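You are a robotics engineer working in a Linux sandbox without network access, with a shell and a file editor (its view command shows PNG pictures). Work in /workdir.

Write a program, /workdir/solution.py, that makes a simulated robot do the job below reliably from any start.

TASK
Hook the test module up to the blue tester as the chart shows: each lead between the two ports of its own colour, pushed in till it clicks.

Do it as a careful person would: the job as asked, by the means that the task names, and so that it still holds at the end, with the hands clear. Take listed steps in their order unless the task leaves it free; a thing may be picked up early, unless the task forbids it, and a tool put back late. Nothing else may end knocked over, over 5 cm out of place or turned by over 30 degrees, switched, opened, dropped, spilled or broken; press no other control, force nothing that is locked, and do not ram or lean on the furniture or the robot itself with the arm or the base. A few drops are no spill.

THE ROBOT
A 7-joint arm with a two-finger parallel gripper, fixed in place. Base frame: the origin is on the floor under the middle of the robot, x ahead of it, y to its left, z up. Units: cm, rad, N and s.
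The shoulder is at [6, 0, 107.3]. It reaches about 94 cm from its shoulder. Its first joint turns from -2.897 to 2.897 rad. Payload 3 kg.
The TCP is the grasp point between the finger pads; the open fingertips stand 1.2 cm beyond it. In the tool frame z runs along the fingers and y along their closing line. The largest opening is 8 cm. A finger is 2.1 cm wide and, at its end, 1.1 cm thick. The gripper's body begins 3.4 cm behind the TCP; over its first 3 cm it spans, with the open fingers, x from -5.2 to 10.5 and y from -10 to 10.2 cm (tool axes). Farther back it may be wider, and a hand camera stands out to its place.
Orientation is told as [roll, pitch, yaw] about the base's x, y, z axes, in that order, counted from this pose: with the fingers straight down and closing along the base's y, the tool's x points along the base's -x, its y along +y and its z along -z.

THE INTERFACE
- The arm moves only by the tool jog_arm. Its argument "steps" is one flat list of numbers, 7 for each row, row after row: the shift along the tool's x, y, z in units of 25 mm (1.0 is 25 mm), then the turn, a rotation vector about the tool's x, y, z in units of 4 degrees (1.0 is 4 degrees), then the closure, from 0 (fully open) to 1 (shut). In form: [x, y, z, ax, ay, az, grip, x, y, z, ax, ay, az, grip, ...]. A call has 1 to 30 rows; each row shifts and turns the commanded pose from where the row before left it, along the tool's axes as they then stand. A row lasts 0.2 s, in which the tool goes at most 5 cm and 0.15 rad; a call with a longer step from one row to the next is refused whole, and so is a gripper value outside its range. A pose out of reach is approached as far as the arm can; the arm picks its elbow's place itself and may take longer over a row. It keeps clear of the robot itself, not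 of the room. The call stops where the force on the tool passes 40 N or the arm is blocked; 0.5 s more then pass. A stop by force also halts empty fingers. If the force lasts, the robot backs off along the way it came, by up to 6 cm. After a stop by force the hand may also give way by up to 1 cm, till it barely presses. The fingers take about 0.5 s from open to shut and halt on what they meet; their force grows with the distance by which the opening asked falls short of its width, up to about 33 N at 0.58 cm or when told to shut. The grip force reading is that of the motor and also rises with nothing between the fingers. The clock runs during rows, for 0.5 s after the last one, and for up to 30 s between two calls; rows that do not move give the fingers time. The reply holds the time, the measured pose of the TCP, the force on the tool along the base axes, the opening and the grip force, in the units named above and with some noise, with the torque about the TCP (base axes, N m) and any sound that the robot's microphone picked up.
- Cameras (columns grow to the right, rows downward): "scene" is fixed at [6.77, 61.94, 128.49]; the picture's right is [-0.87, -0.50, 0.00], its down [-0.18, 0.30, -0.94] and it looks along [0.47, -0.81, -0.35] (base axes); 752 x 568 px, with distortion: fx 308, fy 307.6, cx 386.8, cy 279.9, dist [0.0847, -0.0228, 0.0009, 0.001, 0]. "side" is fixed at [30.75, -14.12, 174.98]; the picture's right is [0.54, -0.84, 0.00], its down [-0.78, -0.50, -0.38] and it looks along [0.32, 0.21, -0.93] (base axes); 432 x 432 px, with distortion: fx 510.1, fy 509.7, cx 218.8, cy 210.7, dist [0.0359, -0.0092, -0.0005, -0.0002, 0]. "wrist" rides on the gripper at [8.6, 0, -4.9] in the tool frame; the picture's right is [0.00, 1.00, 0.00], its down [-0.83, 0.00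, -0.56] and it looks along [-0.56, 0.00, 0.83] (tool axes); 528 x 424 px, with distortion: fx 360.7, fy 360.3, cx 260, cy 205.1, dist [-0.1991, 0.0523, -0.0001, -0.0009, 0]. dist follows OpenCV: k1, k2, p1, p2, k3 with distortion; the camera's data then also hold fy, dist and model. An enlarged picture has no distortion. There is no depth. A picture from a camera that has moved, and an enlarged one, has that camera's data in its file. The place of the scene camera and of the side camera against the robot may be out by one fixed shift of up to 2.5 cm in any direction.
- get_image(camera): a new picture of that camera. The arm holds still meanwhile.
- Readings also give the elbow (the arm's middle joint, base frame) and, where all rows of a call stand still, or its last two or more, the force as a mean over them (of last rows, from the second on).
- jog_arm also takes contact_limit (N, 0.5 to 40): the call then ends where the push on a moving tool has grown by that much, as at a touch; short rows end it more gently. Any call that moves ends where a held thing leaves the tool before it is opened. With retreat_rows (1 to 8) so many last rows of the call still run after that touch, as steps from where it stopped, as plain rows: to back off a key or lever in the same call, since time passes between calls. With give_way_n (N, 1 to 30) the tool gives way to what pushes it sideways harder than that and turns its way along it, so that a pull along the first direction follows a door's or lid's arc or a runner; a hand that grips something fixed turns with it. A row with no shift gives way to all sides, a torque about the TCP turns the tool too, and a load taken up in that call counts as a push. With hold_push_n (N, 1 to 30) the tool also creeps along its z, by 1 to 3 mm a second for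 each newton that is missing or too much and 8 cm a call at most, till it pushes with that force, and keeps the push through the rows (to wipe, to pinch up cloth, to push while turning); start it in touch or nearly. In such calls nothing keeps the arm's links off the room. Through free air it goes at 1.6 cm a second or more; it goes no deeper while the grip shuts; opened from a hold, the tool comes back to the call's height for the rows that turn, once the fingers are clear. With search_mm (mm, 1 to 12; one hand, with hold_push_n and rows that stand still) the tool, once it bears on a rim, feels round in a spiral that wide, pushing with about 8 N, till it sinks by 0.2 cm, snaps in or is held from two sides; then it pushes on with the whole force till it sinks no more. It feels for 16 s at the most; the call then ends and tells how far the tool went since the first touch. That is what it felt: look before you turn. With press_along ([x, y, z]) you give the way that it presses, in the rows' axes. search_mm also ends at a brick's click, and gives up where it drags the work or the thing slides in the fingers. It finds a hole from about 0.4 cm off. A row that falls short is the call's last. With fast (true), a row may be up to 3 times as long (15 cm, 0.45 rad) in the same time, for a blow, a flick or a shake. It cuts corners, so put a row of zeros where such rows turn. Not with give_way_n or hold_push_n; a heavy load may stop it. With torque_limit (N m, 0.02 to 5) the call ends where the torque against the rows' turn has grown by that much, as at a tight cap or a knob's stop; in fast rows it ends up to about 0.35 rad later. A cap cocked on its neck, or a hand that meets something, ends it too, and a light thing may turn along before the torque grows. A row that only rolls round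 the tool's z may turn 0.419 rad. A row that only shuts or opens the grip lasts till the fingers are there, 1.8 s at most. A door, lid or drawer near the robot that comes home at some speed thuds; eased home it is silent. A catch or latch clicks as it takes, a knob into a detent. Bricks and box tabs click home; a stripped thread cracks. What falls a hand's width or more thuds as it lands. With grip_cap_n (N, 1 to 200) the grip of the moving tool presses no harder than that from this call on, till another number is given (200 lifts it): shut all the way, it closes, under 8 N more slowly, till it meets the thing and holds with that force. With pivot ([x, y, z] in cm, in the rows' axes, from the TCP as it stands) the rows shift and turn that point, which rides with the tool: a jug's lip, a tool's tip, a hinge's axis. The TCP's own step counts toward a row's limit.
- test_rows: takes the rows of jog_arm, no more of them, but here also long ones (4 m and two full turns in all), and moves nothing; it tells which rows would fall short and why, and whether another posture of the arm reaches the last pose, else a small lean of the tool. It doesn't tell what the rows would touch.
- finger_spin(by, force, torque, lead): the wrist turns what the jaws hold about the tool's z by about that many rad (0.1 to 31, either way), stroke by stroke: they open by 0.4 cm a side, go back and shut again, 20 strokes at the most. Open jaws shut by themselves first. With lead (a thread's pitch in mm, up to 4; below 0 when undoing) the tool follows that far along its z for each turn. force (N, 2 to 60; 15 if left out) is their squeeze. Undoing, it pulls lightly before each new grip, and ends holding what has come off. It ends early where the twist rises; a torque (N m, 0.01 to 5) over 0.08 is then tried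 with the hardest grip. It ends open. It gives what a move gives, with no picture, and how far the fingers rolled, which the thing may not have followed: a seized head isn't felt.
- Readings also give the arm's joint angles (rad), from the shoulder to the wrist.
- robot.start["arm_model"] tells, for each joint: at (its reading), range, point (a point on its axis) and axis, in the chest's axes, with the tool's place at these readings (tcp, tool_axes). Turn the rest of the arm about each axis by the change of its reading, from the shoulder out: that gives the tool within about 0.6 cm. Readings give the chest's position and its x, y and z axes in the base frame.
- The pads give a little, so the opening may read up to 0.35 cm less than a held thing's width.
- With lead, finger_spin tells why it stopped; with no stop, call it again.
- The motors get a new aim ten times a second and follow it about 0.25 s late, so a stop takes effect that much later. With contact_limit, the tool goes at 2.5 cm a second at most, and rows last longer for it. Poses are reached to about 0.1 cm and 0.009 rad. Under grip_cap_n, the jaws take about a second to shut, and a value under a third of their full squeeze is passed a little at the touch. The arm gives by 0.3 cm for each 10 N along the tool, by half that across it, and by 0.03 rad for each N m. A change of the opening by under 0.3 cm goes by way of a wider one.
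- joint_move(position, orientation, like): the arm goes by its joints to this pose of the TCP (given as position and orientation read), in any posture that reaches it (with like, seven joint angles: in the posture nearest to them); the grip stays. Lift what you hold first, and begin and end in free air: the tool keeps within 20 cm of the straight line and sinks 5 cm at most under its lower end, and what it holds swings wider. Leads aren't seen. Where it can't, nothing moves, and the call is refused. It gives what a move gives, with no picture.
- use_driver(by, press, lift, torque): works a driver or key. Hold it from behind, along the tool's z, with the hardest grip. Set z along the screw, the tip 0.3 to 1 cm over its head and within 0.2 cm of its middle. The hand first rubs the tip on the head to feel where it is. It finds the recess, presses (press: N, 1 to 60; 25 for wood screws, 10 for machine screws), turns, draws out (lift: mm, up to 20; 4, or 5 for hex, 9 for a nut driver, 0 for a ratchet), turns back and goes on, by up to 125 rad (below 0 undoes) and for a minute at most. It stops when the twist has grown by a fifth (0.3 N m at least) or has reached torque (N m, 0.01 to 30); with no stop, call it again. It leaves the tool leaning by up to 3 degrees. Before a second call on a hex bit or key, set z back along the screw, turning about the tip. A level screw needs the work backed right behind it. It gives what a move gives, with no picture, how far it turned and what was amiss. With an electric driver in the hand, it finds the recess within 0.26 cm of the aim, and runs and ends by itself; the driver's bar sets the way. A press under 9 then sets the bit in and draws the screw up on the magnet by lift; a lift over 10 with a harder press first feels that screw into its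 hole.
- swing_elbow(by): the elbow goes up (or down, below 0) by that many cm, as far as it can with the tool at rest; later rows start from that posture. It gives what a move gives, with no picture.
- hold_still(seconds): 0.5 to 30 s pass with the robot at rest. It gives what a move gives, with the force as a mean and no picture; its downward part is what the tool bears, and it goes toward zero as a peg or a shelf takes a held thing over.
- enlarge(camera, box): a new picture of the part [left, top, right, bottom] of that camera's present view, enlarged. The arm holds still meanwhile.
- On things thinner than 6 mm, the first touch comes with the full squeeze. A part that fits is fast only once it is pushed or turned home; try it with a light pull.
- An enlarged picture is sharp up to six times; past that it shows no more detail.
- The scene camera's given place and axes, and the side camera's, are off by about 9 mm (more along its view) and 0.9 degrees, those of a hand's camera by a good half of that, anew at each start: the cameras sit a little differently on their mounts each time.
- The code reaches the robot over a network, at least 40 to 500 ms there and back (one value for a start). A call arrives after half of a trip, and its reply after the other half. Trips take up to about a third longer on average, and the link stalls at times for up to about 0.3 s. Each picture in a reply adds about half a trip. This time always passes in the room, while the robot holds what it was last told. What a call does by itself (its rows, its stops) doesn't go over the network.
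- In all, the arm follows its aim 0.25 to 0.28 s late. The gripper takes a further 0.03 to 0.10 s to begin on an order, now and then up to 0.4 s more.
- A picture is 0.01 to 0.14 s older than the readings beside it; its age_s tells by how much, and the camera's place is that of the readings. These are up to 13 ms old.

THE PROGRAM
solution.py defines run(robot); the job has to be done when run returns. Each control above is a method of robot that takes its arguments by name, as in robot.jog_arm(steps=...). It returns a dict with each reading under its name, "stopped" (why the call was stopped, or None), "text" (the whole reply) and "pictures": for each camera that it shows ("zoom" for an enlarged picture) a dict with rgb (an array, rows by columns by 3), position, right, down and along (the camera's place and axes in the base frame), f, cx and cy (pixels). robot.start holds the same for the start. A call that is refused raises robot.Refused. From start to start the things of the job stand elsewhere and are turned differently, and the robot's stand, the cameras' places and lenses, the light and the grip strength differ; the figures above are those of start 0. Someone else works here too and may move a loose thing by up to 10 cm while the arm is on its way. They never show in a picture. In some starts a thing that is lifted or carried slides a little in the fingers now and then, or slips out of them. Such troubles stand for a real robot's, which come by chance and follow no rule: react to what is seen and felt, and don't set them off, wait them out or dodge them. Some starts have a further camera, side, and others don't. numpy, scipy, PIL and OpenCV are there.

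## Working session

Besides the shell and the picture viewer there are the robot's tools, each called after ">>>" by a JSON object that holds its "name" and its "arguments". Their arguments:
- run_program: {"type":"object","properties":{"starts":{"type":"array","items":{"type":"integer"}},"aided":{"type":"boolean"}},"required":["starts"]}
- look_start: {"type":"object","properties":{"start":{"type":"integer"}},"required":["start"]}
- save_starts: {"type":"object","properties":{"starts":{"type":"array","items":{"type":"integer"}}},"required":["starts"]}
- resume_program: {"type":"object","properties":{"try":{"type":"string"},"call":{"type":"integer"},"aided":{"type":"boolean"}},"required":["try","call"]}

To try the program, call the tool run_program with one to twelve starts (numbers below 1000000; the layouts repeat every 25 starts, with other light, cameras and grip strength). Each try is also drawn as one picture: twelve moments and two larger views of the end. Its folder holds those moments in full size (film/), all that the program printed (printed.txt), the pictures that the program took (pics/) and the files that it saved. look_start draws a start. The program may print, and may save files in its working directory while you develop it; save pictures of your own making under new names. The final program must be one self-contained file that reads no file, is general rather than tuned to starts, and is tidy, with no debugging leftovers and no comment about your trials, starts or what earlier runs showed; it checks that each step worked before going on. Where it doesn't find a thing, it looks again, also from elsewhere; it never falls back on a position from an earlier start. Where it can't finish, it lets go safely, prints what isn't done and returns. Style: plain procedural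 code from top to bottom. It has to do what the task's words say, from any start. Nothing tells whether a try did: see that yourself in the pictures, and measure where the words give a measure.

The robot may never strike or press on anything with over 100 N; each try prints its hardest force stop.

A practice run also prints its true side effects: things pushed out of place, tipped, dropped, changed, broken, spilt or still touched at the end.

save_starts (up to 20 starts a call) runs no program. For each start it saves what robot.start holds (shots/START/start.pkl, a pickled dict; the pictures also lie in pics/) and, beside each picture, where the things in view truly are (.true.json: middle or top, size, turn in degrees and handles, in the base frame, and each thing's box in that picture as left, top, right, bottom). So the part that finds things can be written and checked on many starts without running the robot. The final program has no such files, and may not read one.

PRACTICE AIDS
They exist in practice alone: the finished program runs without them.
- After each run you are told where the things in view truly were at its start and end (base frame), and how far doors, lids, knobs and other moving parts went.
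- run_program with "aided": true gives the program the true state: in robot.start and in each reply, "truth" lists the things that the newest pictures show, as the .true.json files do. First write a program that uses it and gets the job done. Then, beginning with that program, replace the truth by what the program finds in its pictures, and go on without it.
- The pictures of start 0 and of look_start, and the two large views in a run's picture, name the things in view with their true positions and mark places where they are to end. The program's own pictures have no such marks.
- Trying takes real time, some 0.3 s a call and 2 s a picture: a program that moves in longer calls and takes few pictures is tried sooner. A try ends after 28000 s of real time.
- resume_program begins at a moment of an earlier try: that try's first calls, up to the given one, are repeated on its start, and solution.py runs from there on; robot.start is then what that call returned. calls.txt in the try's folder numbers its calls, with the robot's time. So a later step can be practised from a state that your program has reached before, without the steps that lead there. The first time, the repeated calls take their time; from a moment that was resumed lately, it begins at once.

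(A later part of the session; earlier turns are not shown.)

>>> {"name": "run_program", "arguments": {"starts": [510,501,505,506,511,515,516,502,512,513,508,509]}}

```text
start 510: the program ran to its end; ended at 1087 s after 561 calls; force stops 1, the hardest at 40 N; side effects: none; picture: runs/021_start510/film.png
truly, at the start (base frame, cm): red lead middle [20.2, 54.0, 74.5]; red plug middle [3.6, 78.7, 75.0], turned -138.0 degrees; red plug middle [37.1, 29.5, 75.0], turned -152.0 degrees; black lead middle [40.6, 44.4, 74.7]; black plug middle [16.7, 62.1, 75.0], turned -124.0 degrees; black plug middle [61.7, 23.6, 75.0], turned 36.0 degrees; yellow lead middle [27.0, 51.2, 74.3]; yellow plug middle [4.9, 70.8, 74.8], turned 55.0 degrees; yellow plug middle [49.0, 31.6, 74.8], turned 54.0 degrees; blue lead middle [33.6, 51.8, 74.3]; blue plug middle [11.7, 71.5, 74.8], turned 54.0 degrees; blue plug middle [56.5, 33.4, 74.8], turned 59.0 degrees
truly, at the end (base frame, cm): red lead middle [19.6, 55.4, 76.6]; red plug middle [16.2, 74.5, 78.8], turned 48.0 degrees; red plug middle [43.1, 55.4, 78.8], turned -62.0 degrees; black lead middle [23.9, 50.2, 76.2]; black plug middle [21.4, 69.8, 78.8], turned 41.0 degrees; black plug middle [46.0, 50.5, 78.8], turned 176.0 degrees; yellow lead middle [31.2, 42.9, 75.8]; yellow plug middle [26.4, 64.8, 78.8], turned 9.0 degrees; yellow plug middle [54.2, 35.9, 78.7], turned -178.0 degrees; blue lead middle [28.0, 46.1, 76.1]; blue plug middle [31.6, 60.2, 78.8], turned 39.0 degrees; blue plug middle [48.6, 45.6, 78.8], turned -61.0 degrees; blue tester middle [56.5, 50.3, 80.5], turned -59.0 degrees; test module middle [29.3, 73.4, 78.4], turned -42.0 degrees; wiring chart middle [56.8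, 83.8, 87.3], turned -40.0 degrees
All done 1086.6 19

start 501: the program ran to its end; ended at 856 s after 402 calls; force stops 1, the hardest at 40 N; side effects: none; picture: runs/021_start501/film.png
truly, at the start (base frame, cm): red lead middle [39.1, 39.2, 74.4]; red plug middle [19.1, 61.3, 75.0], turned -143.0 degrees; red plug middle [59.1, 17.1, 75.0], turned -142.0 degrees; black lead middle [46.1, 41.6, 74.4]; black plug middle [24.8, 62.4, 75.0], turned -140.0 degrees; black plug middle [67.4, 20.7, 75.0], turned -139.0 degrees; yellow lead middle [50.3, 44.2, 74.3]; yellow plug middle [30.2, 65.7, 74.8], turned 45.0 degrees; yellow plug middle [70.4, 22.7, 74.8], turned 45.0 degrees; blue lead middle [55.1, 46.3, 74.3]; blue plug middle [35.6, 68.4, 74.8], turned 43.0 degrees; blue plug middle [74.5, 24.2, 74.8], turned 43.0 degrees
truly, at the end (base frame, cm): red lead middle [38.5, 50.4, 76.5]; red plug middle [36.1, 70.5, 78.8], turned 26.0 degrees; red plug middle [61.3, 48.7, 78.8], turned -58.0 degrees; black lead middle [42.5, 45.5, 76.2]; black plug middle [41.1, 65.6, 78.8], turned 54.0 degrees; black plug middle [64.4, 44.1, 78.8], turned -104.0 degrees; yellow lead middle [51.3, 38.0, 75.9]; yellow plug middle [45.9, 60.6, 78.8], turned 53.0 degrees; yellow plug middle [73.7, 30.1, 78.8], turned -140.0 degrees; blue lead middle [48.0, 38.0, 75.9]; blue plug middle [50.8, 55.6, 78.7], turned 48.0 degrees; blue plug middle [67.3, 39.3, 78.8], turned 102.0 degrees; test module middle [49.2, 68.9, 78.4], turned -45.0 degrees; wiring chart middle [76.3, 75.9, 87.3], turned -44.0 degrees; blue tester middle [75.0, 44.5, 80.5], turned -56.0 degrees
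All done 853.3 13

start 505: the program ran to its end; ended at 990 s after 510 calls; force stops 0; side effects: none; picture: runs/021_start505/film.png
truly, at the start (base frame, cm): red lead middle [17.1, 39.5, 74.4]; red plug middle [-4.4, 60.1, 75.0], turned -139.0 degrees; red plug middle [38.6, 18.9, 75.0], turned -137.0 degrees; black lead middle [25.3, 36.5, 74.4]; black plug middle [4.3, 57.6, 75.0], turned -141.0 degrees; black plug middle [46.4, 15.4, 75.0], turned -140.0 degrees; yellow lead middle [27.0, 51.3, 74.3]; yellow plug middle [3.3, 68.7, 74.8], turned 53.0 degrees; yellow plug middle [50.9, 34.1, 74.8], turned 53.0 degrees; blue lead middle [42.0, 43.1, 74.3]; blue plug middle [19.6, 62.2, 74.8], turned 47.0 degrees; blue plug middle [66.1, 26.2, 74.8], turned 60.0 degrees
truly, at the end (base frame, cm): red lead middle [18.1, 48.8, 76.5]; red plug middle [13.6, 69.2, 78.8], turned 2.0 degrees; red plug middle [40.4, 48.5, 78.8], turned -46.0 degrees; black lead middle [22.6, 44.4, 76.2]; black plug middle [18.6, 64.3, 78.8], turned 56.0 degrees; black plug middle [44.6, 44.8, 78.8], turned -66.0 degrees; yellow lead middle [32.9, 38.5, 75.8]; yellow plug middle [23.4, 59.3, 78.7], turned 46.0 degrees; yellow plug middle [56.5, 32.9, 78.8], turned -96.0 degrees; blue lead middle [31.3, 35.3, 75.8]; blue plug middle [28.4, 54.3, 78.7], turned 30.0 degrees; blue plug middle [48.4, 40.7, 78.7], turned -132.0 degrees; test module middle [26.7, 67.6, 78.4], turned -44.0 degrees; blue tester middle [54.8, 47.4, 80.5], turned -43.0 degrees
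All done 989.2 16

start 506: the program ran to its end; ended at 935 s after 456 calls; force stops 0; side effects: none; picture: runs/021_start506/film.png
truly, at the start (base frame, cm): red lead middle [31.1, 55.8, 74.4]; red plug middle [13.5, 79.8, 75.0], turned -134.0 degrees; red plug middle [48.5, 31.7, 75.0], turned -136.0 degrees; black lead middle [38.7, 47.4, 74.6]; black plug middle [16.8, 66.9, 75.0], turned -166.0 degrees; black plug middle [60.2, 27.4, 75.0], turned -147.0 degrees; yellow lead middle [41.1, 53.8, 74.3]; yellow plug middle [21.0, 75.4, 74.8], turned 45.0 degrees; yellow plug middle [61.4, 32.4, 74.8], turned 45.0 degrees; blue lead middle [45.8, 57.1, 74.3]; blue plug middle [24.5, 77.5, 74.8], turned 48.0 degrees; blue plug middle [67.1, 36.7, 74.8], turned 48.0 degrees
truly, at the end (base frame, cm): red lead middle [32.2, 56.2, 76.4]; red plug middle [28.0, 75.9, 78.8], turned 44.0 degrees; red plug middle [54.3, 57.4, 78.8], turned -46.0 degrees; black lead middle [37.6, 51.3, 76.2]; black plug middle [33.3, 71.3, 78.8], turned 69.0 degrees; black plug middle [58.4, 53.5, 78.8], turned -91.0 degrees; yellow lead middle [47.0, 45.9, 76.4]; yellow plug middle [38.4, 66.6, 78.7], turned 60.0 degrees; yellow plug middle [70.6, 41.9, 78.8], turned 65.0 degrees; blue lead middle [44.8, 44.0, 75.8]; blue plug middle [43.7, 62.0, 78.8], turned -41.0 degrees; blue plug middle [62.3, 49.5, 78.8], turned -43.0 degrees; blue tester middle [68.6, 56.3, 80.5], turned -43.0 degrees; wiring chart middle [78.1, 77.1, 87.3], turned -46.0 degrees; test module middle [41.1, 75.2, 78.4], turned -40.0 degrees
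All done 933.0 14

start 511: the program ran to its end; ended at 800 s after 394 calls; force stops 0; side effects: none; picture: runs/021_start511/film.png
truly, at the start (base frame, cm): red lead middle [24.6, 38.8, 74.4]; red plug middle [3.2, 59.5, 75.0], turned -140.0 degrees; red plug middle [46.0, 18.0, 75.0], turned -138.0 degrees; black lead middle [23.1, 54.1, 74.4]; black plug middle [6.4, 78.7, 75.0], turned -154.0 degrees; black plug middle [40.0, 29.5, 75.0], turned -152.0 degrees; yellow lead middle [35.2, 43.8, 74.3]; yellow plug middle [16.8, 66.8, 74.8], turned 38.0 degrees; yellow plug middle [54.6, 21.6, 74.8], turned 45.0 degrees; blue lead middle [42.9, 45.5, 74.3]; blue plug middle [22.8, 67.1, 74.8], turned 45.0 degrees; blue plug middle [63.0, 24.0, 74.8], turned 45.0 degrees; blue tester middle [56.7, 49.2, 80.5], turned -50.0 degrees
truly, at the end (base frame, cm): red lead middle [21.1, 54.2, 76.3]; red plug middle [19.7, 75.4, 78.8], turned -4.0 degrees; red plug middle [42.6, 51.9, 78.8], turned -66.0 degrees; black lead middle [25.8, 49.3, 76.1]; black plug middle [24.9, 70.7, 78.8], turned 7.0 degrees; black plug middle [46.2, 47.6, 78.8], turned -148.0 degrees; yellow lead middle [35.3, 42.7, 75.8]; yellow plug middle [30.0, 66.0, 78.8], turned 86.0 degrees; yellow plug middle [56.9, 34.6, 78.8], turned -173.0 degrees; blue lead middle [33.4, 41.0, 76.0]; blue plug middle [35.2, 61.3, 78.8], turned -37.0 degrees; blue plug middle [49.6, 43.1, 78.8], turned -54.0 degrees; test module middle [32.8, 74.5, 78.4], turned -41.0 degrees; blue tester middle [56.7, 49.2, 80.5], turned -50.0 degrees; wiring chart middle [67.8, 75.4, 87.3], turned -46.0 degrees
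All done 797.5 11

start 515: the program ran to its end; ended at 787 s after 435 calls; force stops 0; side effects: none; picture: runs/021_start515/film.png
truly, at the start (base frame, cm): red lead middle [28.7, 54.5, 74.5]; red plug middle [7.4, 75.0, 75.0], turned -156.0 degrees; red plug middle [54.6, 41.2, 75.0], turned -69.0 degrees; black lead middle [33.5, 40.6, 74.4]; black plug middle [13.8, 63.0, 75.0], turned -148.0 degrees; black plug middle [53.7, 18.8, 75.0], turned -143.0 degrees; yellow lead middle [42.4, 43.5, 74.3]; yellow plug middle [21.7, 64.5, 74.8], turned 49.0 degrees; yellow plug middle [63.2, 22.6, 74.8], turned 50.0 degrees; blue lead middle [39.3, 52.6, 74.3]; blue plug middle [17.7, 72.7, 74.8], turned 49.0 degrees; blue plug middle [60.8, 32.5, 74.8], turned 49.0 degrees
truly, at the end (base frame, cm): red lead middle [29.1, 54.0, 76.2]; red plug middle [29.1, 75.5, 78.8], turned 12.0 degrees; red plug middle [49.8, 50.9, 78.8], turned 172.0 degrees; black lead middle [33.1, 49.7, 76.4]; black plug middle [34.5, 71.1, 78.8], turned 70.0 degrees; black plug middle [53.2, 46.5, 78.8], turned 169.0 degrees; yellow lead middle [43.2, 42.6, 75.8]; yellow plug middle [39.7, 66.4, 78.8], turned 67.0 degrees; yellow plug middle [63.3, 33.0, 78.8], turned 115.0 degrees; blue lead middle [42.4, 47.1, 75.3]; blue plug middle [44.9, 61.8, 78.8], turned -39.0 degrees; blue plug middle [56.4, 41.8, 74.8], turned -151.0 degrees; test module middle [42.3, 74.9, 78.4], turned -40.0 degrees
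NOT done no loose plug can be found and reached ['blue in the tester']

start 516: the program ran to its end; ended at 1973 s after 1069 calls; force stops 2, the hardest at 40 N; side effects: none; picture: runs/021_start516/film.png
truly, at the start (base frame, cm): red lead middle [55.2, 11.9, 74.7]; red plug middle [57.3, 41.7, 75.0], turned 177.0 degrees; red plug middle [54.9, -17.9, 75.0], turned 0.0 degrees; black lead middle [56.3, -7.3, 74.7]; black plug middle [51.4, 21.9, 75.0], turned 175.0 degrees; black plug middle [60.8, -36.5, 75.0], turned 166.0 degrees; yellow lead middle [54.3, -3.6, 74.4]; yellow plug middle [69.3, 20.6, 74.9], turned -119.0 degrees; yellow plug middle [52.1, -31.1, 74.8], turned 18.0 degrees; blue lead middle [63.4, 2.0, 74.3]; blue plug middle [64.6, 31.4, 74.8], turned 2.0 degrees; blue plug middle [62.3, -27.5, 74.8], turned 4.0 degrees; blue tester middle [74.7, -14.0, 80.5], turned -99.0 degrees
truly, at the end (base frame, cm): red lead middle [51.3, 13.2, 76.4]; red plug middle [68.4, 28.8, 78.8], turned 99.0 degrees; red plug middle [60.7, -4.5, 75.3], turned 86.0 degrees; black lead middle [53.8, 7.8, 76.1]; black plug middle [69.5, 21.9, 78.8], turned 47.0 degrees; black plug middle [66.9, -7.0, 78.7], turned 120.0 degrees; yellow lead middle [53.4, 0.8, 75.0]; yellow plug middle [70.4, 14.9, 78.8], turned 98.0 degrees; yellow plug middle [56.1, -22.2, 74.9], turned 36.0 degrees; blue lead middle [52.2, -7.0, 75.0]; blue plug middle [71.4, 8.0, 78.7], turned -78.0 degrees; blue plug middle [56.6, -29.0, 74.8], turned -31.0 degrees; blue tester middle [74.8, -14.0, 80.5], turned -99.0 degrees; test module middle [78.0, 19.7, 78.4], turned -81.0 degrees; wiring chart middle [99.9, 1.2, 87.3], turned -85.0 degrees
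NOT done too many attempts ['red in the tester', 'blue in the tester', 'yellow in the tester']

start 502: the program ran to its end; ended at 888 s after 476 calls; force stops 0; side effects: none; picture: runs/021_start502/film.png
truly, at the start (base frame, cm): red lead middle [56.7, 1.4, 74.4]; red plug middle [55.6, 31.2, 75.0], turned 177.0 degrees; red plug middle [57.8, -28.4, 75.0], turned 178.0 degrees; black lead middle [62.4, 8.9, 74.4]; black plug middle [62.9, 38.7, 75.0], turned 174.0 degrees; black plug middle [61.9, -20.9, 75.0], turned 174.0 degrees; yellow lead middle [65.9, 19.3, 74.3]; yellow plug middle [67.2, 48.7, 74.8], turned 0.0 degrees; yellow plug middle [64.6, -10.2, 74.8], turned -1.0 degrees; blue lead middle [67.5, 12.1, 74.3]; blue plug middle [68.2, 41.5, 74.8], turned 1.0 degrees; blue plug middle [66.7, -17.4, 74.8], turned 1.0 degrees; blue tester middle [85.3, -4.8, 80.5], turned -105.0 degrees
truly, at the end (base frame, cm): red lead middle [62.6, 24.6, 76.7]; red plug middle [73.6, 39.5, 78.8], turned -92.0 degrees; red plug middle [79.6, 8.4, 78.8], turned -108.0 degrees; black lead middle [61.8, 17.4, 76.1]; black plug middle [73.4, 32.5, 78.8], turned -5.0 degrees; black plug middle [78.1, 3.0, 78.8], turned -107.0 degrees; yellow lead middle [61.6, 8.6, 75.8]; yellow plug middle [72.8, 25.5, 78.8], turned -14.0 degrees; yellow plug middle [73.3, -13.1, 78.8], turned 23.0 degrees; blue lead middle [59.9, 7.8, 75.9]; blue plug middle [72.4, 18.5, 78.8], turned -8.0 degrees; blue plug middle [76.4, -2.3, 78.8], turned -169.0 degrees; test module middle [81.2, 28.7, 78.4], turned -92.0 degrees; blue tester middle [85.3, -4.8, 80.5], turned -105.0 degrees; wiring chart middle [110.4, 16.6, 87.3], turned -88.0 degrees
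All done 885.7 15

start 512: the program ran to its end; ended at 1540 s after 782 calls; force stops 0; side effects: none; picture: runs/021_start512/film.png
truly, at the start (base frame, cm): red lead middle [31.4, 55.0, 74.4]; red plug middle [11.9, 77.4, 75.0], turned -145.0 degrees; red plug middle [51.0, 32.5, 75.0], turned -143.0 degrees; black lead middle [36.7, 42.3, 74.4]; black plug middle [14.3, 62.0, 75.0], turned -137.0 degrees; black plug middle [59.1, 22.6, 75.0], turned -136.0 degrees; yellow lead middle [37.3, 57.5, 74.4]; yellow plug middle [17.0, 78.9, 74.8], turned 47.0 degrees; yellow plug middle [55.0, 34.3, 74.9], turned -64.0 degrees; blue lead middle [42.5, 49.9, 74.3]; blue plug middle [21.0, 70.0, 74.8], turned 49.0 degrees; blue plug middle [64.1, 30.0, 74.8], turned 43.0 degrees; test module middle [42.4, 76.8, 78.4], turned -40.0 degrees
truly, at the end (base frame, cm): red lead middle [31.6, 56.2, 76.4]; red plug middle [29.3, 77.4, 78.8], turned 51.0 degrees; red plug middle [53.3, 54.4, 78.8], turned -175.0 degrees; black lead middle [36.0, 51.8, 76.2]; black plug middle [34.6, 72.9, 78.8], turned 77.0 degrees; black plug middle [57.0, 50.2, 78.8], turned -154.0 degrees; yellow lead middle [46.1, 45.1, 76.2]; yellow plug middle [39.7, 68.2, 78.7], turned 50.0 degrees; yellow plug middle [68.0, 37.5, 78.8], turned 53.0 degrees; blue lead middle [42.0, 45.3, 75.8]; blue plug middle [45.1, 63.7, 78.7], turned -34.0 degrees; blue plug middle [60.6, 45.9, 78.8], turned -48.0 degrees; blue tester middle [67.5, 52.0, 80.5], turned -48.0 degrees; wiring chart middle [71.5, 76.9, 87.3], turned -47.0 degrees; test module middle [42.4, 76.8, 78.4], turned -40.0 degrees
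All done 1537.8 29

start 513: the program ran to its end; ended at 1928 s after 1069 calls; force stops 0; side effects: rig yellow lead module on the floor; rig yellow lead tester on the floor; picture: runs/021_start513/film.png
truly, at the start (base frame, cm): red lead middle [32.2, 39.7, 74.4]; red plug middle [13.3, 62.6, 75.0], turned -60.0 degrees; red plug middle [52.4, 17.8, 75.0], turned -145.0 degrees; black lead middle [19.7, 41.1, 74.4]; black plug middle [-1.4, 62.2, 75.0], turned -141.0 degrees; black plug middle [40.8, 20.1, 75.0], turned -140.0 degrees; yellow lead middle [26.2, 54.6, 74.4]; yellow plug middle [7.9, 77.2, 74.8], turned 33.0 degrees; yellow plug middle [50.2, 40.7, 74.9], turned -1.0 degrees; blue lead middle [26.8, 50.9, 74.4]; blue plug middle [2.9, 68.1, 74.8], turned 55.0 degrees; blue plug middle [50.5, 33.6, 74.8], turned 49.0 degrees; test module middle [27.6, 67.9, 78.4], turned -40.0 degrees
truly, at the end (base frame, cm): red lead middle [19.9, 47.9, 76.2]; red plug middle [14.4, 68.5, 78.8], turned -123.0 degrees; red plug middle [42.0, 48.3, 78.8], turned -97.0 degrees; black lead middle [24.3, 43.8, 76.4]; black plug middle [19.8, 64.0, 78.8], turned -58.0 degrees; black plug middle [46.2, 44.5, 78.8], turned -94.0 degrees; yellow lead middle [11.2, 32.9, 0.4]; yellow plug middle [19.9, 14.2, 0.9], turned 90.0 degrees; yellow plug middle [7.9, 24.9, 0.9], turned 63.0 degrees; blue lead middle [30.8, 38.0, 75.8]; blue plug middle [30.3, 54.8, 78.8], turned 13.0 degrees; blue plug middle [50.3, 40.6, 78.8], turned 147.0 degrees; blue tester middle [56.3, 47.7, 80.5], turned -41.0 degrees; test module middle [27.6, 67.9, 78.4], turned -40.0 degrees
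NOT done no loose plug can be found and reached ['yellow in the module', 'yellow in the tester']

start 508: the program ran to its end; ended at 767 s after 386 calls; force stops 0; side effects: none; picture: runs/021_start508/film.png
truly, at the start (base frame, cm): red lead middle [23.7, 53.3, 74.5]; red plug middle [2.6, 74.2, 75.0], turned 162.0 degrees; red plug middle [42.6, 30.8, 75.0], turned -164.0 degrees; black lead middle [38.3, 36.6, 74.7]; black plug middle [30.2, 65.1, 75.0], turned -77.0 degrees; black plug middle [52.6, 11.2, 75.0], turned -144.0 degrees; yellow lead middle [38.6, 40.3, 74.3]; yellow plug middle [19.1, 62.4, 74.8], turned 45.0 degrees; yellow plug middle [58.1, 18.3, 74.8], turned 44.0 degrees; blue lead middle [48.3, 41.5, 74.3]; blue plug middle [26.6, 61.4, 74.8], turned 63.0 degrees; blue plug middle [70.1, 21.5, 74.8], turned 51.0 degrees; blue tester middle [62.0, 46.8, 80.5], turned -43.0 degrees
truly, at the end (base frame, cm): red lead middle [27.2, 51.6, 76.1]; red plug middle [26.3, 73.7, 78.8], turned 76.0 degrees; red plug middle [47.6, 47.8, 78.8], turned -137.0 degrees; black lead middle [31.6, 47.0, 76.4]; black plug middle [31.4, 68.9, 78.8], turned 37.0 degrees; black plug middle [51.7, 44.0, 78.8], turned -96.0 degrees; yellow lead middle [42.3, 40.6, 76.6]; yellow plug middle [36.2, 63.8, 78.8], turned 54.0 degrees; yellow plug middle [63.9, 32.4, 78.8], turned -88.0 degrees; blue lead middle [39.2, 38.5, 75.7]; blue plug middle [41.2, 58.9, 78.7], turned -40.0 degrees; blue plug middle [55.7, 39.9, 78.8], turned -162.0 degrees; test module middle [39.5, 72.2, 78.4], turned -44.0 degrees; wiring chart middle [67.0, 72.6, 87.3], turned -41.0 degrees; blue tester middle [62.0, 46.8, 80.5], turned -43.0 degrees
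All done 763.8 11

start 509: the program ran to its end; ended at 838 s after 373 calls; force stops 0; side effects: none; picture: runs/021_start509/film.png
truly, at the start (base frame, cm): red lead middle [29.4, 33.4, 74.4]; red plug middle [8.3, 54.4, 75.0], turned -140.0 degrees; red plug middle [50.5, 12.3, 75.0], turned -139.0 degrees; black lead middle [36.2, 34.9, 74.4]; black plug middle [14.4, 55.2, 75.0], turned -138.0 degrees; black plug middle [58.1, 14.7, 75.0], turned -138.0 degrees; yellow lead middle [30.8, 52.3, 74.3]; yellow plug middle [7.5, 70.2, 74.8], turned 55.0 degrees; yellow plug middle [54.9, 35.5, 74.8], turned 58.0 degrees; blue lead middle [41.9, 45.9, 74.4]; blue plug middle [25.2, 70.1, 74.8], turned 38.0 degrees; blue plug middle [59.5, 22.5, 74.8], turned 42.0 degrees; blue tester middle [61.4, 47.1, 80.5], turned -45.0 degrees
truly, at the end (base frame, cm): red lead middle [26.8, 53.1, 76.3]; red plug middle [27.3, 75.0, 78.8], turned 50.0 degrees; red plug middle [47.0, 48.6, 78.8], turned 164.0 degrees; black lead middle [31.5, 47.9, 76.2]; black plug middle [31.9, 69.8, 78.8], turned 37.0 degrees; black plug middle [51.0, 44.7, 78.8], turned -106.0 degrees; yellow lead middle [41.9, 41.3, 75.7]; yellow plug middle [36.4, 64.4, 78.7], turned 21.0 degrees; yellow plug middle [62.8, 32.6, 78.7], turned -137.0 degrees; blue lead middle [38.5, 39.1, 75.9]; blue plug middle [41.1, 59.3, 78.7], turned -44.0 degrees; blue plug middle [54.8, 40.5, 78.7], turned -47.0 degrees; test module middle [40.2, 72.6, 78.4], turned -48.0 degrees; blue tester middle [61.4, 47.1, 80.5], turned -45.0 degrees; wiring chart middle [69.6, 71.9, 87.3], turned -49.0 degrees
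All done 834.9 11
```

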